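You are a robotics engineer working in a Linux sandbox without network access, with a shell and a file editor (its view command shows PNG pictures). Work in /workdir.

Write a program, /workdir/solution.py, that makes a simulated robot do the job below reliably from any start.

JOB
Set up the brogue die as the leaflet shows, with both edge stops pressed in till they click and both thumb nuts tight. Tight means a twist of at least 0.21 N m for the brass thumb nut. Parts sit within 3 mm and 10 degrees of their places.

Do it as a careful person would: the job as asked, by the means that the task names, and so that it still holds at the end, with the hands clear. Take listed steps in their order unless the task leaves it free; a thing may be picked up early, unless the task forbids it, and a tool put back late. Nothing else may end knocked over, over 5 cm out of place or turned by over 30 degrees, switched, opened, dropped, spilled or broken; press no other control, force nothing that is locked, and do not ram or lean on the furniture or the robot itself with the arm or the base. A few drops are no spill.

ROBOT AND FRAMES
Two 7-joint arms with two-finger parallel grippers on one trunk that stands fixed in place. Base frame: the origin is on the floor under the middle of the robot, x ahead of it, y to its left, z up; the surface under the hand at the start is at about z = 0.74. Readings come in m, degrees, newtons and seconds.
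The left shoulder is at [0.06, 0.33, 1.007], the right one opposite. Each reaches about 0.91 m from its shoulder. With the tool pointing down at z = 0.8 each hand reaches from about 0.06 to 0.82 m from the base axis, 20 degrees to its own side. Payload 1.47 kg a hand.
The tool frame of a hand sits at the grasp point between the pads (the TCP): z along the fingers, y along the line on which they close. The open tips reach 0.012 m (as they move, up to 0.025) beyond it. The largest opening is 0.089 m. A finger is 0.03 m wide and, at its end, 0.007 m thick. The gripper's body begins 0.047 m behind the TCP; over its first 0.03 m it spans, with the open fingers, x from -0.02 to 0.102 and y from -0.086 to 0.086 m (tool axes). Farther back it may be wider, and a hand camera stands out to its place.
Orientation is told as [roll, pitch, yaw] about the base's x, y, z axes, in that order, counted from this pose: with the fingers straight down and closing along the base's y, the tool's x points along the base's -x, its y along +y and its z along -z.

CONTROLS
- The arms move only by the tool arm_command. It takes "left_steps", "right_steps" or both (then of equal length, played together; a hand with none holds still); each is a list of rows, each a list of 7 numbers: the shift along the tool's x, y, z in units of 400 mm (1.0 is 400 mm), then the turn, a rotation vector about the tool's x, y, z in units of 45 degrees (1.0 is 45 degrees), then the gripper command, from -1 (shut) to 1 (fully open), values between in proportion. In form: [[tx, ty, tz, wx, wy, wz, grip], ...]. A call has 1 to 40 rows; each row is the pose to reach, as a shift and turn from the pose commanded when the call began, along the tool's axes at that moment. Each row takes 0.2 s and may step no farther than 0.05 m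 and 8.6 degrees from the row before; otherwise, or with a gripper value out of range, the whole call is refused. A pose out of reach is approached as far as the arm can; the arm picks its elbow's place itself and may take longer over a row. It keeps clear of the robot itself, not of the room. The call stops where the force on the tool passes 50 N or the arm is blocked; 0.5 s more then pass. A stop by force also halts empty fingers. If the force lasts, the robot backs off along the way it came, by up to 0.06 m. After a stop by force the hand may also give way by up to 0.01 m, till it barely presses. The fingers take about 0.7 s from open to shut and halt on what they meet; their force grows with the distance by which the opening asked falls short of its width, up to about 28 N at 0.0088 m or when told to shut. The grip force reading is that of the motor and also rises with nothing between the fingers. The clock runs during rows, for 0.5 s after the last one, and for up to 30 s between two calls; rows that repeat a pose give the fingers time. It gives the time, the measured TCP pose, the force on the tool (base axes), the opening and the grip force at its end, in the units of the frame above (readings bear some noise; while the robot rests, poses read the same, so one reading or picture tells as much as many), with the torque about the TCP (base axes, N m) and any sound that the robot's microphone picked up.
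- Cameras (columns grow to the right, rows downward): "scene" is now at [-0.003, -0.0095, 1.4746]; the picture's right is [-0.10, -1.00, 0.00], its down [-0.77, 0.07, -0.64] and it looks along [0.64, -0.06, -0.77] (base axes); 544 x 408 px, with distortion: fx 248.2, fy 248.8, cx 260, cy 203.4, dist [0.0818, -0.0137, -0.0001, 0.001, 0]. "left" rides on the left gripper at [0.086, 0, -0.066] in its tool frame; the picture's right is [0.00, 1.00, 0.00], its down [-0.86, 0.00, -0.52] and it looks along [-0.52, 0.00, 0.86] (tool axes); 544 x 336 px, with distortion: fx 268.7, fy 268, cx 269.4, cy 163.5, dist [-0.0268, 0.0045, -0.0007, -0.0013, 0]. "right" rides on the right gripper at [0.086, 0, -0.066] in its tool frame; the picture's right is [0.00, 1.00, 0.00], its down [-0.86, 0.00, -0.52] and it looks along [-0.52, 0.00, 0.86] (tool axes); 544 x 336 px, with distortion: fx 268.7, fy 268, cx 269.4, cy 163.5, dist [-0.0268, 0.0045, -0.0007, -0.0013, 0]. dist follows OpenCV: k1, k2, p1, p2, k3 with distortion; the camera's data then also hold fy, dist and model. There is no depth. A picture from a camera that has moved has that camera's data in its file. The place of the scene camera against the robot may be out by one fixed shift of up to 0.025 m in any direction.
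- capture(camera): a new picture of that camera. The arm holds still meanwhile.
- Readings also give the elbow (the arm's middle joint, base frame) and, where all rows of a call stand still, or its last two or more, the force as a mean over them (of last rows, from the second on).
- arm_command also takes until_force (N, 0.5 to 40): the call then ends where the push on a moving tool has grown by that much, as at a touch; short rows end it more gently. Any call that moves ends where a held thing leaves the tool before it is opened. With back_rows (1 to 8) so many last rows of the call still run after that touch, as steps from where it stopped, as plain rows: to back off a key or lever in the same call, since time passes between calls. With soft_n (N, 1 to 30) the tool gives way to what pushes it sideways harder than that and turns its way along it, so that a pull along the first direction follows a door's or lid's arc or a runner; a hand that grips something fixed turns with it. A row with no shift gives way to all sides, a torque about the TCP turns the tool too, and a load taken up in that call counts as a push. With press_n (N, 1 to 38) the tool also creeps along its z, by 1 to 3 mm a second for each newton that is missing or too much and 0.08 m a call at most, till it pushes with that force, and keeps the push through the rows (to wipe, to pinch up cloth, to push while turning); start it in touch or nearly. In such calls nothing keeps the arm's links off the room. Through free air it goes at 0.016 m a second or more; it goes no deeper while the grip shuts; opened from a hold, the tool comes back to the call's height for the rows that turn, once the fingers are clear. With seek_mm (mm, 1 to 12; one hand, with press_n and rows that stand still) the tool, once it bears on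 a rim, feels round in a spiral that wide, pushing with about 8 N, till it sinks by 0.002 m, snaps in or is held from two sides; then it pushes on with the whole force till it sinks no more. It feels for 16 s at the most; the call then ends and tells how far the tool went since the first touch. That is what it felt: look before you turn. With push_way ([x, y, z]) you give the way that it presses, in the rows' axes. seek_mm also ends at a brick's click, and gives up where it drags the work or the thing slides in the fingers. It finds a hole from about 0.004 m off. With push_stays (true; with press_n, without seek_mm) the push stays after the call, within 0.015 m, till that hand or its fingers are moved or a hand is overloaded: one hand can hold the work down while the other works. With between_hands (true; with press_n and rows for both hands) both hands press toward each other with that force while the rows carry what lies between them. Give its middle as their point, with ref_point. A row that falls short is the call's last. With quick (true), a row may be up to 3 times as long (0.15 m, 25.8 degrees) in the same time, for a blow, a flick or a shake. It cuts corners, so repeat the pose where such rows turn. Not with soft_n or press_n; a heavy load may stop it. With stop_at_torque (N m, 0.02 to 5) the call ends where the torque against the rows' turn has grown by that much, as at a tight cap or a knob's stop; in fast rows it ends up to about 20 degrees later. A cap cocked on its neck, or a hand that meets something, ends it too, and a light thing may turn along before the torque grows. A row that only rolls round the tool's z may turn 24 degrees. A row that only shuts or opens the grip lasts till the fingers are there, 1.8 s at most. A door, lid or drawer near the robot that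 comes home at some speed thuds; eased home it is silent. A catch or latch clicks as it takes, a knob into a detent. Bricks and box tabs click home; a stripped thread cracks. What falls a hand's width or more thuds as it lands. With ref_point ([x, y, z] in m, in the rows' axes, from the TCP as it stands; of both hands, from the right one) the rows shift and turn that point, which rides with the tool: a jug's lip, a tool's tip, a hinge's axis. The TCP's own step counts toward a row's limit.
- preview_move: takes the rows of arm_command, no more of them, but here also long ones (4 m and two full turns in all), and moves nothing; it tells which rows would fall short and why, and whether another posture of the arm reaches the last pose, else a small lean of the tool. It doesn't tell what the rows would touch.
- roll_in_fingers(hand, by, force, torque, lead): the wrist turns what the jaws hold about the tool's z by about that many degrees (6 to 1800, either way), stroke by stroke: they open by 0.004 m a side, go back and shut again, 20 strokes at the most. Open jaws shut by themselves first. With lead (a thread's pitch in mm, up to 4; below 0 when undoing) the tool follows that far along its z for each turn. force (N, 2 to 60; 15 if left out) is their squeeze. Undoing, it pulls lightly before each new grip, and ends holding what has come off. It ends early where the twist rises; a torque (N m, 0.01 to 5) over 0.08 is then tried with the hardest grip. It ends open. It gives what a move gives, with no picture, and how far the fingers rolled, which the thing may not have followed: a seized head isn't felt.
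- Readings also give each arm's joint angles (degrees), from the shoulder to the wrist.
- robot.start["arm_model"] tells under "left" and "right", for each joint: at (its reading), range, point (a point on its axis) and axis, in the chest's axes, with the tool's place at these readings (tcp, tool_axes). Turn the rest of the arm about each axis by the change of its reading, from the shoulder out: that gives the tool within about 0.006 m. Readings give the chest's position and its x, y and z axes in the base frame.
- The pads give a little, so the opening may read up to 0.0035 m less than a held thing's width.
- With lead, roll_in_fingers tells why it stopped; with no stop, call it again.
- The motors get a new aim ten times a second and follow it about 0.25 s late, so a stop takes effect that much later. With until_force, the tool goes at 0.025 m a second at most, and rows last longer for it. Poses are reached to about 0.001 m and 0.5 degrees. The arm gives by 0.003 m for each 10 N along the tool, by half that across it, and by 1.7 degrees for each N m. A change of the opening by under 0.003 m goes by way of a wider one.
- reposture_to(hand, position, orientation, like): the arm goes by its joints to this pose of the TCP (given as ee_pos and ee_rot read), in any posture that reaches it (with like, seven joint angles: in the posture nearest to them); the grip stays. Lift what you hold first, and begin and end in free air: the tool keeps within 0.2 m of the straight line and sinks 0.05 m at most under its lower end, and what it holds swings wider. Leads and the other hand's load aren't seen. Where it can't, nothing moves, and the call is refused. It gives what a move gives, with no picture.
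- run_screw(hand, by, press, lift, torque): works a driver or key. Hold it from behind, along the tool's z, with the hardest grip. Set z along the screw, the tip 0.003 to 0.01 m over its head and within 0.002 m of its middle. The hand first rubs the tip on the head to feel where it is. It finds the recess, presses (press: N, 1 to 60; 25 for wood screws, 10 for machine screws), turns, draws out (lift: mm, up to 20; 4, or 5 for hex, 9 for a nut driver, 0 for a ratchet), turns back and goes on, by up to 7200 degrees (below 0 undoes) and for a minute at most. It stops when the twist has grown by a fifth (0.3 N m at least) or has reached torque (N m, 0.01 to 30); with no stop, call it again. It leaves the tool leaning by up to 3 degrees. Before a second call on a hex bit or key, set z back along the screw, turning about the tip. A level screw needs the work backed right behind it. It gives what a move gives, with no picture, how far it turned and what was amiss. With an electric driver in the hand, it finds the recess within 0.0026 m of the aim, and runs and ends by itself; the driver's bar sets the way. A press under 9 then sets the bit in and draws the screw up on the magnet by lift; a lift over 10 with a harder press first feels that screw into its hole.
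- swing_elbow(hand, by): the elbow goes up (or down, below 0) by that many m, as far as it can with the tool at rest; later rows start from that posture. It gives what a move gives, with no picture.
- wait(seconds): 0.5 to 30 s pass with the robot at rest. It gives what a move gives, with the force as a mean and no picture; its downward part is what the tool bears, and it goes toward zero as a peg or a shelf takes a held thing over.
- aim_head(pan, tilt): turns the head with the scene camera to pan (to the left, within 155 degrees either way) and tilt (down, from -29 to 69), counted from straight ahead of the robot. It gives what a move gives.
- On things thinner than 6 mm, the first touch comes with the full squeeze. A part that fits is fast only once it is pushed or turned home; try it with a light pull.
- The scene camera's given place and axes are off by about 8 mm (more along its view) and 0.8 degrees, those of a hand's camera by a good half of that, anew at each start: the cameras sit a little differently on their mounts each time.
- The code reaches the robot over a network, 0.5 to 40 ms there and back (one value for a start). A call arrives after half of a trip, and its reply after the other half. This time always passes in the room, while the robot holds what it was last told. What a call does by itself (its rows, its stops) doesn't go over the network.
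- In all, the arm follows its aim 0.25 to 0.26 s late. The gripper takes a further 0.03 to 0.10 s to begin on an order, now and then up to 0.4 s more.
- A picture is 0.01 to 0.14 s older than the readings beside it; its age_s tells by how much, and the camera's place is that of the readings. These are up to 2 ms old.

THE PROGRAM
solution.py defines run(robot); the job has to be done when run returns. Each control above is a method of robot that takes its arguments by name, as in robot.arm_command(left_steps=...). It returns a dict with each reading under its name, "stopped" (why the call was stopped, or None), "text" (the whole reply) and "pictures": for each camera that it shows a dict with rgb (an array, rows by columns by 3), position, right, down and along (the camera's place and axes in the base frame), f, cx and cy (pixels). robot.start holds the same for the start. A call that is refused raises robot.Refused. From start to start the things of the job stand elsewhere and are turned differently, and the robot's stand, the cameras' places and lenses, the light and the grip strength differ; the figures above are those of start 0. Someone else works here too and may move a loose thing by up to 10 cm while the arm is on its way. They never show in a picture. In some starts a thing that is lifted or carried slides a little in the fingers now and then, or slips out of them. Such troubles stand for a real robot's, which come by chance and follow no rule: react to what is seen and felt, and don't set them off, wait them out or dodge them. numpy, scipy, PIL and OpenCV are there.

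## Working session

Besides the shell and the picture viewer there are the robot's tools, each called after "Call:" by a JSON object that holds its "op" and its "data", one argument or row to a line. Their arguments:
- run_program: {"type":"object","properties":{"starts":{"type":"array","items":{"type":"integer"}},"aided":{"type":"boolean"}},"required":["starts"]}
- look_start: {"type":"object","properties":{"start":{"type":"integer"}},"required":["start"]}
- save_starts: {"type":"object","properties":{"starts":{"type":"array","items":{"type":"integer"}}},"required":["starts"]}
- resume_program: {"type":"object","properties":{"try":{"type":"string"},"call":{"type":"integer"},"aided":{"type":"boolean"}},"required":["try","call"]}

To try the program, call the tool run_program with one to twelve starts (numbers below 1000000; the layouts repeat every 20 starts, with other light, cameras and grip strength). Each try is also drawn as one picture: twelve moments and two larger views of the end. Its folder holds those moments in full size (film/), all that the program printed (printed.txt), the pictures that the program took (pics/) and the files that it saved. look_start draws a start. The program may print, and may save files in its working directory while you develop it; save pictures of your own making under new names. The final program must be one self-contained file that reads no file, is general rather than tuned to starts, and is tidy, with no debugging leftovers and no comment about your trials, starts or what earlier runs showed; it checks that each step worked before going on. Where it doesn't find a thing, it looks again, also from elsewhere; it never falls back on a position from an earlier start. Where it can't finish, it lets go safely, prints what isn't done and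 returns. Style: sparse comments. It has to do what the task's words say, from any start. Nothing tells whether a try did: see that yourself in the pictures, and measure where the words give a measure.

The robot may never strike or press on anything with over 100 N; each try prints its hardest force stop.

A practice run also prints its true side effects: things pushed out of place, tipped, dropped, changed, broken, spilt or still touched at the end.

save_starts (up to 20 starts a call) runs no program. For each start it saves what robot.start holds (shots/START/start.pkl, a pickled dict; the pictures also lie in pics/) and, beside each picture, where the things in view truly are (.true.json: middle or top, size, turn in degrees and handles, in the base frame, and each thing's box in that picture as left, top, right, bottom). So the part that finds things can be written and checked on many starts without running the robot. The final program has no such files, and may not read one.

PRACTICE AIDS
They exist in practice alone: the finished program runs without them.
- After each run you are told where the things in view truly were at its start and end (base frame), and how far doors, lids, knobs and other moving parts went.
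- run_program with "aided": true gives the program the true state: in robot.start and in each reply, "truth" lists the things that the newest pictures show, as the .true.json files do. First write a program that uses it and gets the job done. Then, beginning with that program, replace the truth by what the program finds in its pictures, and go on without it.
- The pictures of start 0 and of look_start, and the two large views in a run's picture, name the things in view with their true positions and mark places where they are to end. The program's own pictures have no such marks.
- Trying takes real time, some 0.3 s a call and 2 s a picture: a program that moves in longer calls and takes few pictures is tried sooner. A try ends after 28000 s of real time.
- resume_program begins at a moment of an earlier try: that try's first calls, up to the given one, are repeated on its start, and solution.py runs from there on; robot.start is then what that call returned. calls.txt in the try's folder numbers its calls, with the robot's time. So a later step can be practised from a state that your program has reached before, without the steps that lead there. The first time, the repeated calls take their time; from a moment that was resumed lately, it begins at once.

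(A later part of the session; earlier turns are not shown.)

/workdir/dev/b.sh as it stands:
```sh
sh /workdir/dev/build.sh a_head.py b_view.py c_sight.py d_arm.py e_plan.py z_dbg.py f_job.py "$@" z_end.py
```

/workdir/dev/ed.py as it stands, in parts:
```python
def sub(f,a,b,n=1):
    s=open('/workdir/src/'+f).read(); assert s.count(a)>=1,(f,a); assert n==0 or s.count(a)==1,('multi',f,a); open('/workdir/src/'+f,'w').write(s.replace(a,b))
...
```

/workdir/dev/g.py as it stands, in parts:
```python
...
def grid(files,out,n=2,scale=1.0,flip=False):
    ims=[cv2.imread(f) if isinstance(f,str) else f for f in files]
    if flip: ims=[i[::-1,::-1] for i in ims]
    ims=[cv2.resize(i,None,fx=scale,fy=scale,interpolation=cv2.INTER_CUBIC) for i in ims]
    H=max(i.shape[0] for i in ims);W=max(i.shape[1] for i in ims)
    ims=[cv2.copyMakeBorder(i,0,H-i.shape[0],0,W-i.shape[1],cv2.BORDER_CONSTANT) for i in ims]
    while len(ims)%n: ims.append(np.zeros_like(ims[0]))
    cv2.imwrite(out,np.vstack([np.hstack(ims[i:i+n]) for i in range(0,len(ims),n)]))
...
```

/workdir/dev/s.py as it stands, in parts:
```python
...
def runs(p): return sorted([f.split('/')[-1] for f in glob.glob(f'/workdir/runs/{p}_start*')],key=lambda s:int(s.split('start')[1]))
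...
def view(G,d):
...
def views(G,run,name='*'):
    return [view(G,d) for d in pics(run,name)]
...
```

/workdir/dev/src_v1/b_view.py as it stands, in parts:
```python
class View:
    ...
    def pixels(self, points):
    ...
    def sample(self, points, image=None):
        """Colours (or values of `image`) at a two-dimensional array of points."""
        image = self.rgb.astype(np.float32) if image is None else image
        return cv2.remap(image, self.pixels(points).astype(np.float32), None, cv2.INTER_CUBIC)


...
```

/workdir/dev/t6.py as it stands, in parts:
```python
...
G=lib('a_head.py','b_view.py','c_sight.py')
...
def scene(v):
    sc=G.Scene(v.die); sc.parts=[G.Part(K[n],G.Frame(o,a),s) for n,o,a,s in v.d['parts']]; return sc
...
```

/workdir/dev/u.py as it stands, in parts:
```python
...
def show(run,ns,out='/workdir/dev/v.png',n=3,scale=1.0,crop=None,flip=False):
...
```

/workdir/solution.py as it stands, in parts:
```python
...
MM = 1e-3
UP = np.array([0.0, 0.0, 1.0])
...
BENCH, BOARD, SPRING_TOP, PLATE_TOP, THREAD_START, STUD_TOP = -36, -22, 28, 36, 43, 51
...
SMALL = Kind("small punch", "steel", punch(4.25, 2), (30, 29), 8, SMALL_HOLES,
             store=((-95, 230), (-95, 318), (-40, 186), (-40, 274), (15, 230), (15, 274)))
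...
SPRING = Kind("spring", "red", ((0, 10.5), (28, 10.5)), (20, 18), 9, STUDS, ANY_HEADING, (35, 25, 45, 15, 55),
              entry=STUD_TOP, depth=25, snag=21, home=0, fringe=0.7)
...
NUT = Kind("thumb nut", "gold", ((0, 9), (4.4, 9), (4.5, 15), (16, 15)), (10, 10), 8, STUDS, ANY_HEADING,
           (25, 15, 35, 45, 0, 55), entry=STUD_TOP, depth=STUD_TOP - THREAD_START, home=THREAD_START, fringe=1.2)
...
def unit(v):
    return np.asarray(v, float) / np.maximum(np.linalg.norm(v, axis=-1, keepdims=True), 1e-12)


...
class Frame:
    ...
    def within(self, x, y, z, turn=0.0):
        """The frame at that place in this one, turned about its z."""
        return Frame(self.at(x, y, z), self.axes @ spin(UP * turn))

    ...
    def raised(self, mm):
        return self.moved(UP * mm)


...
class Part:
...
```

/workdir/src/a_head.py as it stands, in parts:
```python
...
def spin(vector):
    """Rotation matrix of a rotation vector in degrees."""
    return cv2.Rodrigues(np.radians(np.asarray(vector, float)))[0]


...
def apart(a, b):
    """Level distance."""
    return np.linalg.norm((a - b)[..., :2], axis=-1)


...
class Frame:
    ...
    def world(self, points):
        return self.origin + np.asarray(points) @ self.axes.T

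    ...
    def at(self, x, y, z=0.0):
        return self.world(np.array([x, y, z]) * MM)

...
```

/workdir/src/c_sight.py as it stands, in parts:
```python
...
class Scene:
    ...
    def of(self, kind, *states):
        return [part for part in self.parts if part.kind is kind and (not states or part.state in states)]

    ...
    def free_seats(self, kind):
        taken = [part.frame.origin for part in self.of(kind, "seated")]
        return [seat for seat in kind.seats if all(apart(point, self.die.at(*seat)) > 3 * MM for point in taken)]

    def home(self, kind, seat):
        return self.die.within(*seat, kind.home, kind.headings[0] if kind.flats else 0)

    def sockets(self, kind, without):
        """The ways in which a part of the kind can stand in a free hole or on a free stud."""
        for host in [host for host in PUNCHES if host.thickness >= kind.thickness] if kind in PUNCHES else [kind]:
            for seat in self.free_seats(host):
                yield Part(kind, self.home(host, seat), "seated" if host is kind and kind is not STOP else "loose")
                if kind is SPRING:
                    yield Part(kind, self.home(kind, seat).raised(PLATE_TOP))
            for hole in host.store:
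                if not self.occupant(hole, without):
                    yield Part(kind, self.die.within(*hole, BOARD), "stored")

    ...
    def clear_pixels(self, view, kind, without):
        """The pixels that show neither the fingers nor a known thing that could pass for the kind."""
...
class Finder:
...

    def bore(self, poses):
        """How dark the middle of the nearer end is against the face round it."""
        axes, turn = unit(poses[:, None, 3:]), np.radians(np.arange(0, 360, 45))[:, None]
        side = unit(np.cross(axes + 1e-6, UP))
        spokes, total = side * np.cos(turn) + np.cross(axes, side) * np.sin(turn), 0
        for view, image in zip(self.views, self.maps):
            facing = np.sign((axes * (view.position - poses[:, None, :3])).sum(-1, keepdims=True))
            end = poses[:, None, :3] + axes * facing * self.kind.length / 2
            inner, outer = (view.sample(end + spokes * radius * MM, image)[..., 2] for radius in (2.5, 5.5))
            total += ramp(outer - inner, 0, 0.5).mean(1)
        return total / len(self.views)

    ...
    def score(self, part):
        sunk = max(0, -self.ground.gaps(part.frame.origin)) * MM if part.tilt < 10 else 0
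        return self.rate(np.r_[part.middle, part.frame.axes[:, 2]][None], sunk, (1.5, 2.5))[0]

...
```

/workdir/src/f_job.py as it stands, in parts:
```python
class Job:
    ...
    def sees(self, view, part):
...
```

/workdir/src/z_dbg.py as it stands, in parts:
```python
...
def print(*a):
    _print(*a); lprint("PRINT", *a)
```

```bash
cd /workdir; cat src/f_job.py src/z_dbg.py src/z_end.py; cat dev/t10.py dev/s.py dev/u.py dev/sum.py dev/ed.py
```

```text
class Job:
    def __init__(self, robot):
        self.arms = [Arm(robot, "left"), Arm(robot, "right")]
        self.arms[1].other, self.arms[0].other = self.arms
        self.scene = None
        self.done = []

    def nearer(self, point):
        return min(self.arms, key=lambda arm: apart(arm.shoulder, point))

    def calibrate(self, arm):
        """Finds the die, and from several views of its holes the true place of the arm's camera."""
        for x, y, z in ((0.5, -0.04, 1.0), (0.52, 0.1 * arm.sign, 1.02), (0.52, -0.16 * arm.sign, 1.02),
                        (0.42, 0, 1.02), (0.6, 0, 0.98), (0.5, 0.28 * arm.sign, 1.02)):
            views = [arm.look_from(Frame([x, y, z], tool(0, 32)), "survey")]
            die = find_pattern(views[0], DIE_PATTERN, BENCH_Z - BENCH * MM, False)
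            if die is None:
                continue
            plate = find_pattern(views[0], PLATE_PATTERN, die.origin[2] - 4 * MM, True)
            facing = arm.facing(die.origin)
            for x, y, z, turn, lean in ((-30, 0, 100, 25, 40), (-40, 10, 100, -35, 35), (-110, 0, 100, -80, 10),
                                        (-130, 30, 100, 0, 10), (-110, 30, 100, 75, 15), (-110, 40, 100, 140, 0)):
                views.append(arm.look_from(Frame(die.at(x, arm.sign * y, z), tool(facing + arm.sign * turn, lean)), "cal"))
            solved = solve_mount(views, [die, plate][:1 + bool(plate)], [(DIE_PATTERN, False), (PLATE_PATTERN, True)][:1 + bool(plate)])
            if solved:
                arm.mount, (die, *_) = solved
                arm.wood = wood_colour(views, die)
                return die
        raise Failed("the die was not found")

    def lookouts(self, near):
        """Pictures that cover the bench between them, those nearest to `near` first."""
        places = [self.scene.die.at(x, y, 0) for x in (10, -150) for y in (250, 80, -90, -260)]
        for place in sorted(places, key=lambda point: apart(point, near)):
            yield self.nearer(place).look_from(Frame(place + [-0.07, 0, 0.21], tool(0, 35)), "scan")

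    def survey(self):
        """Notes what stands in the rack and the holder, and where the loose parts lie."""
        scene, die = self.scene, self.scene.die
        views = list(self.lookouts(die.at(0, 1000)))
        scene.parts += find_plate(sorted(views, key=lambda view: apart(view.position, die.at(-120, 0)))[:2], die)
        for kind in (SMALL, LARGE, DIAMOND, STOP):
            finders = [Finder(scene, kind, [view]) for view in views]
            for hole in kind.store:
                part = Part(kind, die.within(*hole, BOARD), "stored")
                part.score = max(finder.score(part) for finder in finders)
                dbg("stored", _p(part))
                if part.score > SEEN / 2:
                    scene.parts.append(part)
        for kind in (SPRING, NUT):
            found = [part for view in views for part in Finder(scene, kind, [view]).find(die.origin, 1)]
            for part in sorted(found, key=lambda part: -part.score):
                known = scene.of(kind)
                if all(apart(part.middle, other.middle) > 20 * MM for other in known):
                    dbg("survey", _p(part))
                    if part.score > SEEN and len(known) < len(kind.seats):
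                        scene.parts.append(part)

    def examine(self, kind, near, without):
        """The likeliest part at or close to `near`, measured in two close pictures."""
        for _ in range(2):
            arm = self.nearer(near)
            facing = arm.facing(near)
            views = []
            for side in (-1, 1):
                pose = Frame([*near[:2], max(near[2] + 0.1, CRUISE_Z + 0.04)], tool(facing, 35))
                pose = pose.moved(spin(UP * facing) @ [-55, side * 55, 0])
                pose = pose.moved(unit(pose.axes[:, 2] * [1, 1, 0]) * min(0, 0.61 - arm.stretch(pose)) / MM)
                views.append(arm.look_from(pose, "near"))
            found = (find_plate(views, self.scene.die) if kind is PLATE
                     else Finder(self.scene, kind, views, without).find(near, 0.13))
            dbg("examine", *[_p(p) for p in found[:3]])
            part = max(found, key=lambda part: part.score - 1.5 * apart(part.middle, near), default=None)
            if part is None or part.score < 0.7 * SEEN or apart(part.middle, near) < 35 * MM:
                break
            near = part.middle
        return part

    def sightings(self, kind, last):
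        """What is seen where a part was `last` known to be, and then all over the bench."""
        near, tried = last.middle if last else self.scene.die.origin, []
        if last:
            yield self.examine(kind, near, last)
        for view in self.lookouts(near):
            guesses = (find_plate([view], self.scene.die) if kind is PLATE
                       else Finder(self.scene, kind, [view], last).find(near, 1))
            dbg("search", *[_p(p) for p in guesses[:3]])
            for guess in guesses[:2]:
                if guess.score > 0.8 * SEEN and all(apart(guess.middle, point) > 25 * MM for point in tried):
                    tried.append(guess.middle)
                    yield self.examine(kind, guess.middle, last)

    def locate(self, kind, last):
        """Replaces what was known of a loose part by what is seen now."""
        best = None
        for part in filter(None, self.sightings(kind, last)):
            best = part if best is None or part.score > best.score else best
            if best.score > SEEN:
                break
        if best is None or best.score < SEEN / 2:
            raise Failed(f"a {kind.name} was not found")
        self.scene.parts = [part for part in self.scene.parts if part is not last] + [best]
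        return best

    def sees(self, view, part):
        if part.kind is PLATE:
            top = part.frame.within(0, 0, PLATE.length / MM, 90)
            points, pixels = measure_holes(view, top, PLATE_PATTERN)
            dbg("sees plate holes", np.linalg.norm(view.pixels(top.world(points)) - pixels, axis=1).round(1))
            return (np.linalg.norm(view.pixels(top.world(points)) - pixels, axis=1) < 4).sum() >= 8
        score = Finder(self.scene, part.kind, [view], part).score(part)
        dbg("sees", _p(part), "%.2f" % score)
        return score > SEEN / 2

    def view_of(self, arm, part):
        """A slanting picture of a part in the die."""
        die = self.scene.die
        x, y, z = die.local(part.middle) / MM
        pose = Frame(die.at(x - 125, y + arm.sign * 40, max(90, z + 65)), tool(die.yaw - arm.sign * 90, 30))
        return arm.look_from(pose, "check")

    @staticmethod
    def press_home(arm, stop):
        """Presses on an edge stop's top with the shut fingers."""
        pose = stop.frame * hold_on(-UP, STOP.leans[0], STOP.length / MM, 0, 0)
        arm.grip(0)
        arm.travel(pose.raised(10), 1.0)
        arm.lower(19, 25)
        arm.move(pose.raised(30), 8)

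    def is_seated(self, arm, part):
        if part.kind is STOP:
            if not arm.clicked:
                self.press_home(arm, part)
            return arm.clicked
        if part.kind is PLATE:
            seen = self.examine(PLATE, part.middle, part)
            return seen is not None and seen.tilt < 1.5 and np.linalg.norm(seen.middle - part.middle) < 3 * MM
        return self.sees(self.view_of(arm, part), part)

    def take(self, plan):
        arm, part, pose = plan.arm, plan.part, plan.spun * plan.hold
        arm.opening = plan.opening
        arm.travel(pose.raised(35), 1.0)
        part.state = "loose"
        if not part.kind.store and not self.scene.doubt(part) and not self.sees(arm.look("hover"), part):
            raise Mishap("it is no longer where it was")
        if not arm.lower(35) and arm.pose.origin[2] > pose.origin[2] + 2.5 * MM:
            raise Mishap("something is in the fingers' way")
        foot = arm.pose.local(plan.spun.origin) * [1, 0, 1]
        arm.grip(0)
        if not max(3 * MM, plan.width - 4.5 * MM) < arm.width < plan.width + 2.5 * MM:
            arm.release(plan.opening)
            raise Mishap("the fingers did not shut on it")
        arm.load = foot

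    def insert(self, plan, entry):
        """Leads the held part into its hole or onto its stud; True if it went in."""
        arm, kind = plan.arm, plan.part.kind
        snag = min(kind.snag, plan.depth - 2)

        def sunk():
            return (entry.origin[2] - arm.pose.origin[2]) / MM

        arm.clicked = False
        arm.settle(entry.raised(25), 1.5, 0.4 if kind is PLATE else 1.0)
        if arm.lower(22):
            arm.settle(entry.raised(3), 0.6)
            arm.lower(3 + plan.depth + (3 if kind is PLATE else 0))
        for reach in (4, 7):
            if sunk() > snag:
                break
            if arm.seek(reach) and kind not in (SPRING, PLATE) or arm.clicked:
                return True
            if sunk() < snag:
                arm.move(Frame([*entry.origin[:2], arm.aim.origin[2] + 4 * MM], entry.axes), 8)
                arm.lower(4 + plan.depth - sunk())
        if kind is SPRING and sunk() > plan.depth + 3:
            arm.lower(plan.depth - sunk())
        return sunk() > 0.6 * snag

    def put(self, plan):
        arm, part = plan.arm, plan.part
        axes = plan.target.axes @ plan.hold.axes
        entry = Frame(plan.target.origin - axes @ arm.load, axes)
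        arm.travel(entry.raised(25))
        if plan.purpose == "lay":
            arm.lower(35, 4)
        elif not self.insert(plan, entry):
            raise Mishap("it did not go in")
        elif plan.purpose == "seat" and part.kind is STOP and not arm.clicked:
            arm.lower(10, 15)
        part.frame = plan.target
        arm.release(plan.width + release_gap(part.kind))

    def recover(self, plan):
        """Puts back what is still held; what fell is noted as lying under the hand."""
        arm, part = plan.arm, plan.part
        part.state = "loose"
        if np.allclose(part.frame.origin, plan.spun.origin):
            self.scene.misses.append(Part(part.kind, part.frame))
        if arm.load is not None:
            with suppress(Mishap):
                if arm.width > 2.5 * MM:
                    arm.travel((plan.spun * plan.hold).raised(25), 1.0)
                    arm.lower(35, 4)
            x, y, _ = self.scene.die.local(arm.pose.world(arm.load)) / MM
            part.frame = self.scene.die.within(x, y, BOARD)
            arm.release(plan.opening)

    def carry(self, plan, seat):
        """Carries out the plan, and makes sure that a part that was to be seated is."""
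        part = plan.part
        self.take(plan)
        self.put(plan)
        if plan.purpose == "seat":
            part.frame = self.scene.home(part.kind, seat)
            if not self.is_seated(plan.arm, part):
                raise Mishap("it is not home")
            part.state = "seated"

    def install(self, kind):
        """Fills all seats of the kind, keeping to one part till that is seated."""
        scene, part = self.scene, None
        for _ in range(len(kind.seats) + SPARE_TRIES):
            seats = scene.free_seats(kind)
            if not seats:
                return
            if part is None or part.state == "seated":
                part = next(iter(sorted(scene.of(kind, "loose"), key=lambda part: part.middle[1])
                                 + scene.of(kind, "stored")), None)
            if part is None or part.state == "loose":
                part = self.locate(kind, part)
            if part.state == "seated":
                continue
            seat = min(seats, key=lambda seat: apart(scene.die.at(*seat), part.middle) > 5 * MM)
            dbg("PART", _p(part), seat)
            plan = Planner(scene, self.arms, part).plan(seat)
            if plan is None:
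                raise Failed(f"a {kind.name} lies where it cannot be gripped")
            try:
                self.carry(plan, seat)
            except Mishap as mishap:
                print(f"{kind.name}: {mishap}; looking again")
                self.recover(plan)
        if scene.free_seats(kind):
            raise Failed(f"a {kind.name} could not be put in its place")

    def tighten(self, nut):
        """Runs the nut down with the hand upright over it; True if it took the full twist at the plate."""
        die, arm = self.scene.die, self.nearer(nut.middle)
        rise = 4 + tip_reach(NUT.thickness)
        pose = Frame(nut.frame.origin, tool(arm.facing(nut.middle))).raised(rise)
        lowest = die.at(0, 0, PLATE_TOP + rise - 1)[2]
        arm.opening = NUT.thickness + 10 * MM
        arm.travel(pose.raised(20), 0.7)
        tight = False
        for _ in range(6 if arm.lower(20) else 0):
            tight = arm.wring()
            if tight or arm.width < NUT.thickness / 2:
                break
            arm.roll(900)
            arm.move(Frame([*pose.origin[:2], max(arm.aim.origin[2], lowest)], pose.axes))
        arm.release(NUT.thickness + 10 * MM)
        x, y, _ = die.local(nut.middle) / MM
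        nut.frame = die.within(x, y, PLATE_TOP)
        finder = Finder(self.scene, NUT, [self.view_of(arm, nut)], nut)
        down, up = (finder.score(Part(NUT, die.within(x, y, z))) for z in (PLATE_TOP, THREAD_START))
        dbg("nut down %.2f up %.2f" % (down, up), tight)
        return tight and down > max(up, SEEN / 2)

    def tighten_nuts(self):
        """Both in turn, and the first once more as the second may have eased it."""
        for _ in range(3):
            self.install(NUT)
            first, second = self.scene.of(NUT, "seated")
            for nut in (first, second, first):
                if not self.tighten(nut):
                    nut.state = "loose"
                    break
            else:
                return
        raise Failed("a thumb nut did not come tight")

    def work(self):
        for arm in self.arms:
            arm.unfold()
            arm.park()
        right, left = (self.calibrate(arm) for arm in reversed(self.arms))
        self.scene = Scene(left.moved((right.origin - left.origin) / MM / 2, UP * wrap(right.yaw - left.yaw) / 2))
        self.survey()
        for kind in LEAFLET_ORDER:
            self.install(kind)
            self.done.append(kind)
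        self.tighten_nuts()


def run(robot):
    robot = Counted(robot)
    job = _job[0] = Job(robot)
    try:
        job.work()
        print("The die is set up: punches in, edge stops clicked, plate on its springs, thumb nuts tight.")
    except (Failed, Mishap, robot.Refused) as trouble:
        left = [kind.name for kind in LEAFLET_ORDER if kind not in job.done] + ["tightening the thumb nuts"]
        print(f"Stopped: {trouble}. Not done: {', '.join(left)}.")
    for arm in job.arms:
        arm.opening = OPEN
        with suppress(Mishap):
            arm.park()
import pickle, time
_n = [0]
_calls = [0]
_truth = [None]
_job = [None]
_log = open("log.txt", "w", buffering=1)
def lprint(*a): _log.write(" ".join(map(str, a)) + "\n")
def dbg(*a):
    lprint("  #", *a)
def _f(v, k=1): return ",".join("%.1f" % (x * k) for x in v)
def _p(part):
    D = _job[0].scene.die
    return "%s[%s tilt%.0f dir%.0f s%.2f %s]" % (part.kind.name.split()[0], _f(D.local(part.middle), 1e3), part.tilt, bearing(part.frame.axes[:, 2]), part.score, part.state)
def _hl(pose):
    return "h%.0f l%.0f" % (wrap(heading_of(pose.axes)), np.degrees(np.arctan2(pose.axes[2, 0], -pose.axes[2, 2])))
def trace(arm, n, options):
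    r, s = arm.reading, arm.side
    extra = [l.replace("the force on the tool changed by as much as was asked; the commanded pose now lies on the row's line, as far along as the tool got", "touch").replace("; the commanded pose is now the measured one", " =").replace(" hand)", ")") for l in r["text"].split("\n") if not l.startswith(("left_", "right_", "time_s", "chest", "head", "left joints allow", "right joints allow"))]
    lprint("   ", _calls[0], s[0], n, "t%.0f" % r["time_s"], "p", _f(arm.pose.origin, 1e3), _hl(arm.pose), "e", _f(arm.pose.origin - arm.aim.origin, 1e3), "a%.1f" % np.linalg.norm(angle(arm.pose.axes, arm.aim.axes)),
          "F", _f(r[s + "_wrist_force"]), "T%.2f" % r[s + "_ft_torque"][2], "w%.1f/%.1f" % (arm.width * 1e3, arm.opening * 1e3), "q" + ",".join("%.0f" % q for q in np.array(r[s + "_joint angles"])[[2, 4, 5, 6]]), " ".join("%s=%s" % (k[:5], v) for k, v in (options or {}).items() if k != "push_way"), extra or "")
def keep(arm, name, picture):
    _n[0] += 1
    lprint("    pic %03d" % _n[0], name)
    j = _job[0]
    die = j.scene and j.scene.die
    d = dict(truth=_truth[0], side=arm.side, mount=arm.mount, pose=(arm.pose.origin, arm.pose.axes), width=arm.width, camera=arm.camera, wood=arm.wood,
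             die=die and (die.origin, die.axes), parts=[(p.kind.name, p.frame.origin, p.frame.axes, p.state) for p in (j.scene.parts if j.scene else [])])
    d["picture"] = dict(picture, rgb=cv2.imencode(".png", picture["rgb"])[1])
    pickle.dump(d, open("v%03d_%s.pkl" % (_n[0], name), "wb"))
class Counted:
    def __init__(s, r): s._r = r; s.start = r.start; s.Refused = r.Refused
    def __getattr__(s, k):
        f = getattr(s._r, k)
        def g(**kw):
            r = f(**kw); _calls[0] += 1
            if k == "capture": _truth[0] = r.get("truth")
            return r
        return g

_print = print
def print(*a):
    _print(*a); lprint("PRINT", *a)


_run = run
def run(robot):
    import traceback
    try:
        _run(robot)
    except Exception as e:
        lprint(traceback.format_exc()); _print("CRASH", repr(e)[:200])
from t9 import *
for R in runs(sys.argv[1]):
    L=open(f'/workdir/runs/{R}/log.txt').read(); out=[]
    for n,k,c,s in re.findall(r'pic (\d+) check\n  # sees (\w+)\[([-\d.,]+).*\] ([-\d.]+)',L):
        if k not in sys.argv[2:]: continue
        v=one(G,R,int(n)); sc=scene(v); kind=KK[k]; c=sc.die.world(np.array(eval(c))*1e-3)
        p=min(sc.of(kind),key=lambda p:np.linalg.norm(p.middle-c)); F=G.Finder(sc,kind,[v],p)
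        empty=[F.score(G.Part(kind,sc.home(kind,s))) for s in sc.free_seats(kind) if G.apart(sc.die.at(*s),c)>.005 and v.sees(sc.die.at(*s,30),10)]
        out.append('%s %.2f(%s)'%(k[:3],F.score(p),'%.2f'%max(empty) if empty else ''))
    print(R,*out)
import sys,glob,re,pickle,numpy as np,cv2
sys.path.insert(0,'/workdir/dev')
from u import V,shows,grid
def lib(*files):
    import types
    m=types.ModuleType('lib'); sys.modules['lib']=m
    m.__dict__.update({'dbg':lambda *a:None,'keep':lambda *a:None,'trace':lambda *a:None,'_p':lambda *a:''})
    exec(compile(''.join(open('/workdir/src/'+f).read() for f in files),'lib','exec'),m.__dict__); return m
def pics(run,name='*'):
    for f in sorted(glob.glob(f'/workdir/runs/{run}/v*_{name}.pkl')):
        d=pickle.load(open(f,'rb')); d['picture']['rgb']=cv2.imdecode(d['picture']['rgb'],1); d['name']=f.split('/')[-1][:-4]; d['run']=f.split('/')[-2]; yield d
def runs(p): return sorted([f.split('/')[-1] for f in glob.glob(f'/workdir/runs/{p}_start*')],key=lambda s:int(s.split('start')[1]))
_wood={}
def view(G,d):
    v=G.View(d['picture'],G.Frame(*d['pose']),d['camera'],d['mount'],d['width'],d['wood']); v.d=d
    v.die=d['die'] and G.Frame(*d['die'])
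    if v.wood is None and v.die:
        k=d['run'],d['side']
        if k not in _wood:
            _wood[k]=G.wood_colour([G.View(e['picture'],G.Frame(*e['pose']),e['camera'],d['mount'],e['width'],None) for e in pics(d['run'],'cal') if e['side']==d['side']],v.die)
        v.wood=_wood[k]
    return v
def views(G,run,name='*'):
    return [view(G,d) for d in pics(run,name)]
def one(G,run,n):
    d=V(run,n); d['run']=run; return view(G,d)
def crop(G,v,part,size=60,k=4,sunk=0,extra=None):
    x,y=v.pixels(part.middle); out=[]
    m=G.likeness(v,part.kind.colour if part.kind is not G.PLATE else 'red')
    for im in (v.rgb[...,::-1].copy(),cv2.cvtColor((m*255*(1 if extra is None else .4+.6*extra)).astype(np.uint8),cv2.COLOR_GRAY2BGR)):
        c=cv2.resize(cv2.getRectSubPix(im,(size,size),(float(x),float(y))),None,fx=k,fy=k,interpolation=cv2.INTER_CUBIC)
        P=G.outline(part.kind,part.middle[None],part.frame.axes[:,2][None],v.position,sunk)[0][0]
        for p in (v.pixels(P)-[x,y])*k+size*k/2-.5: cv2.circle(c,tuple(int(round(t)) for t in p),1,(0,255,0),-1)
        out.append(c)
    return out
import pickle,numpy as np,cv2,sys
sys.path.insert(0,'/workdir/dev')
from g import grid
from base import rot
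def load(f):
    r=pickle.load(open(f,'rb')); c=list(r['pictures'])[0]; p=r['pictures'][c]
    return r,c,p
def bgr(f): return np.ascontiguousarray(load(f)[2]['rgb'][...,::-1])
from scipy.spatial.transform import Rotation as Rot
from scipy.optimize import least_squares
class Cam:
    def __init__(s,p,corr=np.zeros(6)):
        s.p=p; s.rgb=p['rgb']
        R=np.array([p['right'],p['down'],p['along']],float).T
        u,_,v=np.linalg.svd(R); s.R0=u@v; s.t0=np.array(p['position'],float)
        s.K=np.array([[p['f'],0,p['cx']],[0,p['fy'],p['cy']],[0,0,1.]]); s.d=np.array(p['dist'],float)
        s.set(corr)
    def set(s,c):
        s.R=s.R0@Rot.from_rotvec(c[3:6]).as_matrix(); s.t=s.t0+s.R0@c[:3]; return s
    def proj(s,P):
        P=np.asarray(P,float); q=(P-s.t)@s.R; x=q[...,0]/q[...,2]; y=q[...,1]/q[...,2]
        k1,k2,p1,p2,k3=s.d; r=x*x+y*y; f=1+r*(k1+r*(k2+r*k3))
        return np.stack([s.K[0,0]*(x*f+2*p1*x*y+p2*(r+2*x*x))+s.K[0,2], s.K[1,1]*(y*f+p1*(r+2*y*y)+2*p2*x*y)+s.K[1,2]],-1)
    def ray(s,uv):
        n=cv2.undistortPoints(np.asarray(uv,float).reshape(-1,1,2),s.K,s.d).reshape(-1,2)
        return np.c_[n,np.ones(len(n))]@s.R.T
    def hit(s,uv,z):
        d=s.ray(uv); return s.t+d*((z-s.t[2])/d[:,2:3])
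    def ortho(s,x0,x1,y0,y1,z,res=0.0005):
        X,Y=np.meshgrid(np.arange(x1,x0,-res),np.arange(y1,y0,-res),indexing='ij')
        uv=s.proj(np.stack([X,Y,np.full_like(X,z)],-1)).astype(np.float32)
        return cv2.remap(s.rgb,uv[...,0],uv[...,1],cv2.INTER_CUBIC),X,Y
import glob
def V(run,n):
    f=glob.glob(f'/workdir/runs/{run if '_' in run else run+'*'}/v{n:03d}_*.pkl')[0]; d=pickle.load(open(f,'rb')); d['picture']['rgb']=cv2.imdecode(d['picture']['rgb'],1); d['name']=f.split('/')[-1][:-4]; return d
def show(run,ns,out='/workdir/dev/v.png',n=3,scale=1.0,crop=None,flip=False):
    ims=[]
    for k in ns:
        d=V(run,k); im=d['picture']['rgb'][...,::-1]
        if crop: im=im[crop[1]:crop[3],crop[0]:crop[2]]
        if flip: im=im[::-1,::-1]
        im=cv2.resize(im,None,fx=scale,fy=scale,interpolation=cv2.INTER_CUBIC); cv2.putText(im,d['name'],(3,14),0,.5,(0,255,255)); ims.append(im)
    grid(ims,out,n)

def shows(items,out='/workdir/dev/v.png',n=3,scale=1.0,crop=None):
    ims=[]
    for run,k in items:
        d=V(run,k); im=d['picture']['rgb'][...,::-1]
        if crop: im=im[crop[1]:crop[3],crop[0]:crop[2]]
        im=cv2.resize(im,None,fx=scale,fy=scale,interpolation=cv2.INTER_CUBIC); cv2.putText(im,run+' '+d['name'],(3,14),0,.5,(0,255,255)); ims.append(im)
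    grid(ims,out,n)
import sys,glob,re
import numpy as np
for r in sorted(glob.glob(f'/workdir/runs/{sys.argv[1]}_start*'),key=lambda s:int(s.split('start')[1])):
    L=open(r+'/log.txt').read().split('\n')
    seeks=[];cur=''
    sees={}
    for l in L:
        if '# PART' in l: cur=l.split()[2].split('[')[0]
        if 'seek_=' in l: seeks.append(cur[:3])
        m=re.search(r'# sees (\w+)\[.*\] ([-\d.]+)',l)
        if m: sees[m[1][:3]]=min(sees.get(m[1][:3],9),float(m[2]))
    t=[re.search(r' t(\d+) ',l) for l in L]; t=[x[1] for x in t if x]
    print(r.split('/')[-1],'t',t[-1],'unfold',sum(' -1 t' in l for l in L),'short',sum('out of reach' in l for l in L),'noplan',sum(l.endswith('False') and '# plan' in l for l in L),'seek',','.join(seeks),'sees',' '.join('%s%.2f'%kv for kv in sees.items()),'nut',*[l.split('down ')[1].replace(' up ','/').replace(' True','') for l in L if '# nut down' in l],'roll',*re.findall(r'rolled: (\d+)\.0\', \'strokes: \d+\', \'stopped','\n'.join(L)))
    for i,l in enumerate(L):
        if l.startswith('PRINT') and 'is set up' not in l or 'Traceback' in l: print('    ',i+1,l[:150])
def sub(f,a,b,n=1):
    s=open('/workdir/src/'+f).read(); assert s.count(a)>=1,(f,a); assert n==0 or s.count(a)==1,('multi',f,a); open('/workdir/src/'+f,'w').write(s.replace(a,b))
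def cut(f,a,b,new):
    """replace from the start of a up to the start of b"""
    s=open('/workdir/src/'+f).read(); i=s.index(a); j=s.index(b,i+1) if b else len(s); open('/workdir/src/'+f,'w').write(s[:i]+new+s[j:])
```

```bash
cd /workdir/dev; cat t6.py t9.py; grep -n -A1 "check" ../runs/016_start21/log.txt | head -24; python -c "
from u import *
import re
L=open('/workdir/runs/016_start21/log.txt').read()
ns=[int(n) for n in re.findall(r'pic (\d+) check\n  # sees small',L)]
show('016_start21',ns[:6],n=2,scale=1.3)
"
```

```text
from s import *
G=lib('a_head.py','b_view.py','c_sight.py')
K={k.name:k for k in G.LEAFLET_ORDER}
def scene(v):
    sc=G.Scene(v.die); sc.parts=[G.Part(K[n],G.Frame(o,a),s) for n,o,a,s in v.d['parts']]; return sc
def P(sc,p): return '[%s t%.0f d%.0f s%.2f]'%((sc.die.local(p.middle)*1e3).round(1).tolist(),p.tilt,G.bearing(p.frame.axes[:,2]),p.score)
if __name__=='__main__':
  for ns in ((24,25),(27,28),(30,31),(33,34)):
    vs=[one(G,'014_start10',n) for n in ns]; sc=scene(vs[0]); last=sc.of(G.SMALL,'loose')[0]
    F=G.Finder(sc,G.SMALL,vs,last)
    print(ns,*[P(sc,p) for p in F.find(last.middle,0.13)[:3]],'rack %.2f'%F.score(G.Part(G.SMALL,sc.die.within(-95,318,-22))),'empty %.2f'%F.score(G.Part(G.SMALL,sc.die.within(-95,230,-22))))
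from t6 import *
import time
# all examine pairs with truth, per kind
def pairs(pat):
    for R in runs(pat):
        L=open(f'/workdir/runs/{R}/log.txt').read()
        for a,b,k,c in re.findall(r'pic (\d+) near\n(?:    \d.*\n)*    pic (\d+) near\n  # examine (\w+)\[([-\d.,]+)',L):
            yield R,int(a),int(b),k,np.array(eval(c))
KK={'small':G.SMALL,'large':G.LARGE,'diamond':G.DIAMOND,'edge':G.STOP,'spring':G.SPRING,'thumb':G.NUT}
def test(pat,kinds):
    for R,a,b,k,c in pairs(pat):
        if k not in kinds: continue
        vs=[one(G,R,a),one(G,R,b)]; sc=scene(vs[0]); kind=KK[k]; c=sc.die.world(c*1e-3)
        last=min(sc.of(kind,'loose'),key=lambda p:np.linalg.norm(p.middle-c),default=None)
        T=[t for t in (vs[1].d['truth'] or [])+(vs[0].d['truth'] or []) if k in t['name']]
        if not T: continue
        t=min(T,key=lambda t:np.linalg.norm(np.array(t['centre'])-c)); t0=time.time()
        ps=G.Finder(sc,kind,vs,last).find(c,0.05)
        p=ps[0]
        print(R[4:],a,k,'true tilt',t.get('tilt'),'e',((p.middle-t['centre'])*1e3).round(1).tolist(),P(sc,p),'%.1fs'%(time.time()-t0))
if __name__=='__main__': test(sys.argv[1],sys.argv[2:])
136:    pic 023 check
137-  # sees small[13.0,-44.0,10.0 tilt0 dir0 s0.97 loose] 0.81
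--
155:    pic 024 check
156-  # sees small[13.0,0.0,10.0 tilt0 dir0 s0.79 loose] 0.68
--
170:    pic 025 check
171-  # sees small[13.0,44.0,10.0 tilt0 dir0 s0.81 loose] 0.61
--
186:    pic 026 check
187-  # sees small[-13.0,-44.0,10.0 tilt0 dir0 s0.95 loose] 0.54
--
202:    pic 027 check
203-  # sees small[-13.0,-0.0,10.0 tilt0 dir0 s0.97 loose] 0.55
--
217:    pic 028 check
218-  # sees small[-13.0,44.0,10.0 tilt0 dir0 s0.97 loose] 0.58
--
233:    pic 029 check
234-  # sees large[0.0,-66.0,10.0 tilt0 dir0 s0.74 loose] 0.74
--
252:    pic 030 check
253-  # sees large[0.0,-22.0,10.0 tilt0 dir0 s0.72 loose] 0.75
--
```

View /workdir/dev/v.png

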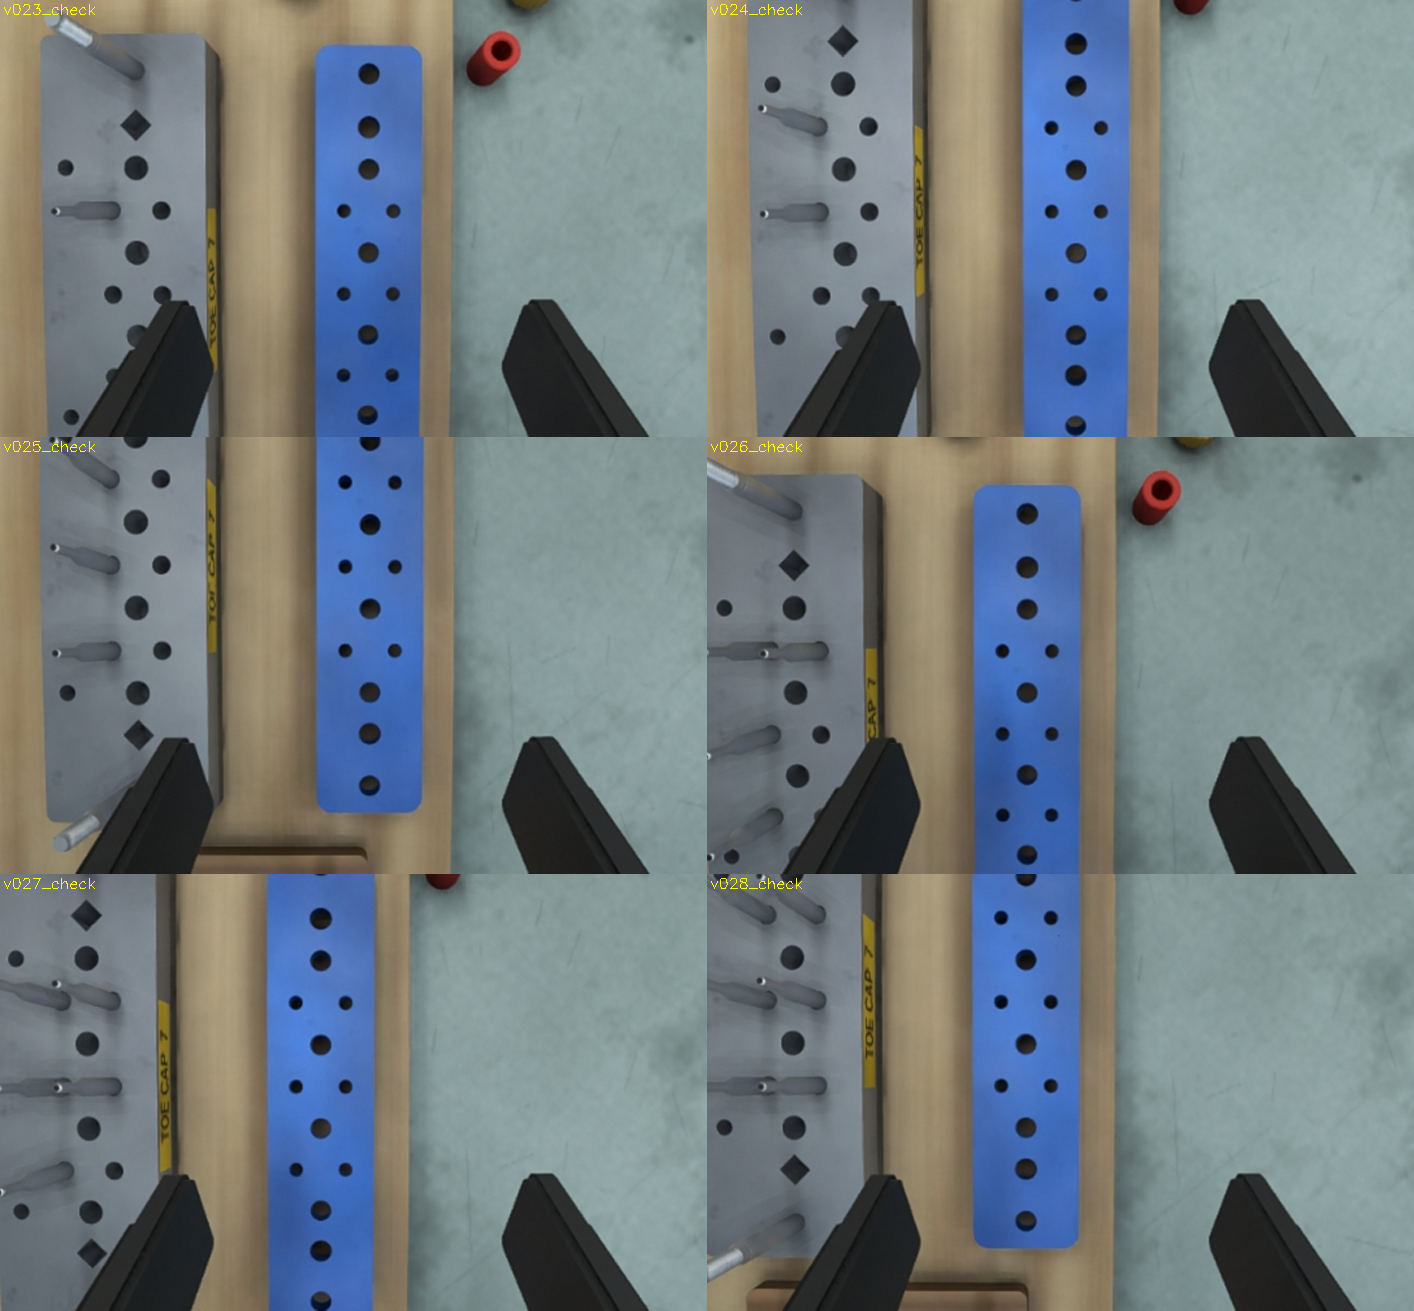

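```bash
cd /workdir/dev; cat > t11.py <<'E'
from t9 import *
def ratio(v,c):
    sp=np.array([G.spin(G.UP*a)[:,0] for a in range(0,360,30)])*1e-3
    g=v.rgb.max(2).astype(np.float32)
    i,o=(v.sample(c+sp[None]*r,g) for r in (2.2,7.5))
    return np.median(i)/np.median(o)
for R in runs('016')+runs('015')+runs('014'):
    full=[];emp=[];rf=[];re_=[]
    for v in views(G,R,'check')+views(G,R,'near')+views(G,R,'scan'):
        if not v.die: continue
        sc=scene(v)
        if sc.of(G.PLATE,'seated') or any(p.kind is G.PLATE and p.frame.origin[2]>0.79 for p in sc.parts): continue
        fing=sc.clear_pixels(v,G.SPRING,None).astype(np.float32)
        for s in G.SMALL_HOLES:
            c=sc.die.at(*s)
            if not v.sees(c,15) or v.sample(c[None,None],fing)[0,0]<.9: continue
            occ=any(G.apart(p.frame.origin,c)<.003 and p.stands for p in sc.of(G.SMALL))
            (full if occ else emp).append((round(float(ratio(v,c)),2),v.d['name'][:8],s))
    print(R,'full',sorted(full)[:3],len(full),'empty',sorted(emp)[-5:],len(emp), 'med',np.median([e[0] for e in emp]))
E
python t11.py
```

```text
016_start21 full [(0.64, 'v029_che', (13, 0)), (0.65, 'v045_nea', (-13, -44)), (0.66, 'v045_nea', (-13, 0))] 56 empty [(0.35, 'v022_sca', (-13, 44)), (0.36, 'v017_sca', (-13, 44)), (0.36, 'v019_sca', (-13, 0)), (0.39, 'v019_sca', (-13, -44)), (0.43, 'v019_sca', (13, -44))] 47 med 0.29
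016_start24 full [(0.4, 'v044_nea', (13, 44)), (0.41, 'v036_nea', (13, -44)), (0.44, 'v044_nea', (13, -44))] 67 empty [(0.36, 'v016_sca', (-13, -44)), (0.36, 'v016_sca', (13, -44)), (0.36, 'v017_sca', (13, 44)), (0.41, 'v017_sca', (-13, 44)), (0.42, 'v019_sca', (13, -44))] 58 med 0.3
016_start28 full [(0.46, 'v035_nea', (-13, -44)), (0.47, 'v039_nea', (13, 44)), (0.52, 'v036_nea', (-13, 44))] 74 empty [(0.38, 'v016_sca', (13, 0)), (0.39, 'v016_sca', (-13, -44)), (0.39, 'v016_sca', (13, -44)), (0.39, 'v017_sca', (-13, 44)), (0.44, 'v019_sca', (13, -44))] 61 med 0.25
016_start29 full [(0.35, 'v048_nea', (-13, 0)), (0.35, 'v056_nea', (-13, -44)), (0.36, 'v034_nea', (-13, 0))] 141 empty [(0.4, 'v016_sca', (-13, 44)), (0.41, 'v016_sca', (-13, 0)), (0.41, 'v016_sca', (13, -44)), (0.41, 'v016_sca', (13, 0)), (0.41, 'v016_sca', (13, 44))] 50 med 0.28500000000000003
016_start36 full [(0.5, 'v043_nea', (13, 0)), (0.5, 'v043_nea', (13, 44)), (0.52, 'v032_che', (-13, 44))] 59 empty [(0.41, 'v019_sca', (-13, 0)), (0.41, 'v019_sca', (13, 0)), (0.49, 'v017_sca', (-13, 44)), (0.5, 'v019_sca', (-13, -44)), (0.55, 'v019_sca', (13, -44))] 53 med 0.24
016_start38 full [(0.46, 'v036_nea', (13, 0)), (0.49, 'v036_nea', (13, -44)), (0.5, 'v039_nea', (13, 44))] 63 empty [(0.4, 'v019_sca', (-13, 0)), (0.41, 'v017_sca', (13, 44)), (0.44, 'v017_sca', (-13, 44)), (0.44, 'v019_sca', (-13, -44)), (0.51, 'v019_sca', (13, -44))] 52 med 0.27
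015_start10 full [(0.35, 'v043_che', (-13, -44)), (0.54, 'v051_nea', (-13, 44)), (0.56, 'v030_che', (-13, 44))] 78 empty [(0.38, 'v016_sca', (13, 44)), (0.38, 'v017_sca', (-13, 44)), (0.41, 'v016_sca', (13, 0)), (0.41, 'v019_sca', (13, -44)), (0.42, 'v016_sca', (13, -44))] 62 med 0.27
014_start10 full [(0.63, 'v023_che', (13, -44))] 1 empty [(0.4, 'v019_sca', (13, -44)), (0.41, 'v027_nea', (-13, 44)), (0.42, 'v016_sca', (13, 0)), (0.42, 'v024_nea', (-13, 44)), (0.44, 'v016_sca', (13, -44))] 55 med 0.27
```

```bash
cd /workdir/dev; cat > t11.py <<'E'
from t9 import *
sp=np.array([G.spin(G.UP*a)[:,0] for a in range(0,360,30)])*1e-3
def ratio(v,c):
    g=v.rgb.max(2).astype(np.float32)
    i,o=(v.sample(c+sp[None]*r,g) for r in (2.2,7.5))
    return np.median(i)/np.median(o)
def tip(v,c):
    g=v.rgb.max(2).astype(np.float32); c=c+G.UP*.0345
    i=v.sample(c+sp[None]*np.array([0,.7,1.4,2.1,2.8])[:,None,None],g); o=v.sample(c+sp[None]*6,g)
    return np.max(i)/np.median(o)
ims=[]
for R in runs('016')+runs('015')+runs('014'):
    L=open(f'/workdir/runs/{R}/log.txt').read(); full=[];emp=[];tf=[];te=[]
    for n,k,c,s in re.findall(r'pic (\d+) check\n  # sees (\w+)\[([-\d.,]+).*\] ([-\d.]+)',L):
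        if k!='small': continue
        v=one(G,R,int(n)); sc=scene(v); c=sc.die.world(np.array(eval(c))*1e-3); c[2]=sc.die.origin[2]
        fing=sc.clear_pixels(v,G.SPRING,None).astype(np.float32)
        full.append(round(float(ratio(v,c)),2)); tf.append(round(float(tip(v,c)),2))
        for s in sc.free_seats(G.SMALL):
            e=sc.die.at(*s)
            if G.apart(e,c)>.005 and v.sees(e,15) and v.sample(e[None,None],fing)[0,0]>.9: emp.append(round(float(ratio(v,e)),2)); te.append(round(float(tip(v,e)),2))
        if len(full) in (1,5):
            x,y=v.pixels(c+G.UP*.01); ims.append(cv2.resize(cv2.getRectSubPix(v.rgb[...,::-1].copy(),(120,70),(float(x),float(y))),None,fx=2.5,fy=2.5,interpolation=cv2.INTER_CUBIC))
    print(R,'full',full,'empty',min(emp),max(emp),'| tip',tf,max(te))
grid(ims,'/workdir/dev/v.png',4)
E
python t11.py
```

```text
016_start21 full [0.68, 0.7, 0.74, 0.69, 0.73, 0.73] empty 0.25 0.33 | tip [1.61, 1.73, 1.62, 2.07, 2.26, 1.74] 1.76
016_start24 full [0.65, 0.69, 0.71, 0.66, 0.68, 0.67] empty 0.23 0.32 | tip [1.45, 1.5, 1.44, 1.94, 2.12, 1.88] 1.86
016_start28 full [0.64, 0.66, 0.69, 0.66, 0.69, 0.68] empty 0.22 0.32 | tip [1.44, 1.4, 1.5, 1.69, 1.93, 1.92] 1.17
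016_start29 full [0.72, 0.73, 0.76, 0.74, 0.78, 0.74] empty 0.24 0.34 | tip [1.42, 1.31, 1.39, 1.57, 1.61, 1.65] 1.14
016_start36 full [0.55, 0.57, 0.58, 0.57, 0.57, 0.57] empty 0.2 0.26 | tip [1.64, 1.66, 1.34, 1.69, 1.59, 2.28] 5.11
016_start38 full [0.61, 0.62, 0.65, 0.61, 0.6, 0.6] empty 0.21 0.29 | tip [1.55, 1.55, 1.76, 1.93, 2.12, 1.92] 2.77
015_start10 full [0.61, 0.64, 0.6, 0.64, 0.63, 0.6] empty 0.22 0.34 | tip [1.62, 1.75, 1.59, 1.53, 1.99, 1.89] 1.06
014_start10 full [0.63] empty 0.21 0.29 | tip [1.34] 1.1
```

View /workdir/dev/v.png

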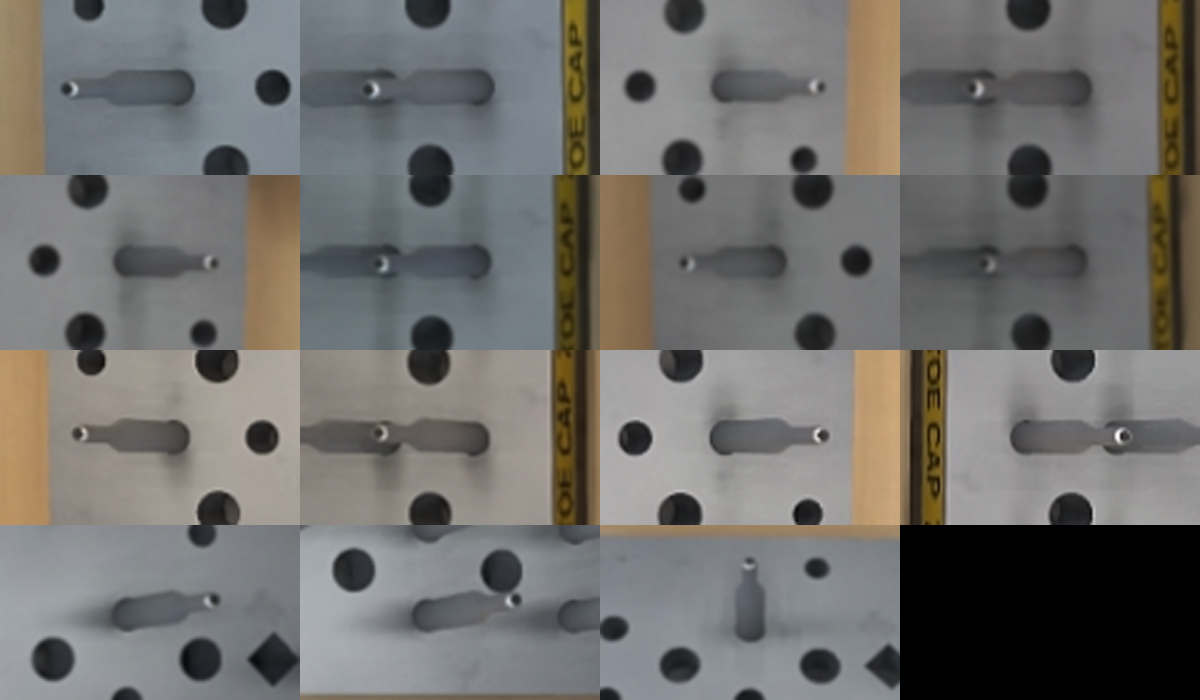

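```bash
cd /workdir/dev; python - <<'E'
from ed import *
sub('c_sight.py','''    def bore(self, poses):
        """How dark the middle of the nearer end is against the face round it."""
        axes, turn = unit(poses[:, None, 3:]), np.radians(np.arange(0, 360, 45))[:, None]
''','''    def gapes(self, mouth):
        """Whether all pictures show the hole at that point dark and empty."""
        spokes = np.array([[spin(UP * turn)[:, 0] * MM for turn in range(0, 360, 30)]])
        return all(np.median(view.sample(mouth + 2.2 * spokes).max(-1))
                   < 0.44 * np.median(view.sample(mouth + 7.5 * spokes).max(-1)) for view in self.views)

    def bore(self, poses):
        """How dark the middle of the nearer end is against the face round it."""
        axes, turn = unit(poses[:, None, 3:]), np.radians(np.arange(0, 360, 45))[:, None]
''')
sub('c_sight.py','''if part.tilt < 10 else 0
''','''if part.stands else 0
        if self.kind is SMALL and sunk > 10 * MM and self.gapes(part.frame.origin + UP * sunk):
            return 0
''')
sub('c_sight.py','''                if kind is SPRING:
                    yield Part(kind, self.home(kind, seat).raised(PLATE_TOP))
''','''                if kind in (SPRING, NUT):
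                    yield Part(kind, self.die.within(*seat, PLATE_TOP), "seated" if kind is NUT else "loose")
''')
E
python t10.py 016 small; sh b.sh; python -c "import ast;ast.parse(open('/workdir/solution.py').read())"
```

```text
016_start21 sma 0.81(0.00) sma 0.68(0.00) sma 0.61(0.00) sma 0.54(0.00) sma 0.55(0.00) sma 0.58()
016_start24 sma 0.81(0.00) sma 0.81(0.00) sma 0.78(0.00) sma 0.57(0.00) sma 0.60(0.00) sma 0.61()
016_start28 sma 0.83(0.00) sma 0.89(0.00) sma 0.85(0.00) sma 0.64(0.00) sma 0.62(0.00) sma 0.68()
016_start29 sma 0.77(0.00) sma 0.73(0.00) sma 0.70(0.00) sma 0.50(0.00) sma 0.50(0.00) sma 0.55()
016_start36 sma 0.81(0.00) sma 0.83(0.00) sma 0.85(0.00) sma 0.62(0.00) sma 0.69(0.00) sma 0.64()
016_start38 sma 0.72(0.00) sma 0.73(0.00) sma 0.78(0.00) sma 0.52(0.00) sma 0.58(0.00) sma 0.54()
```

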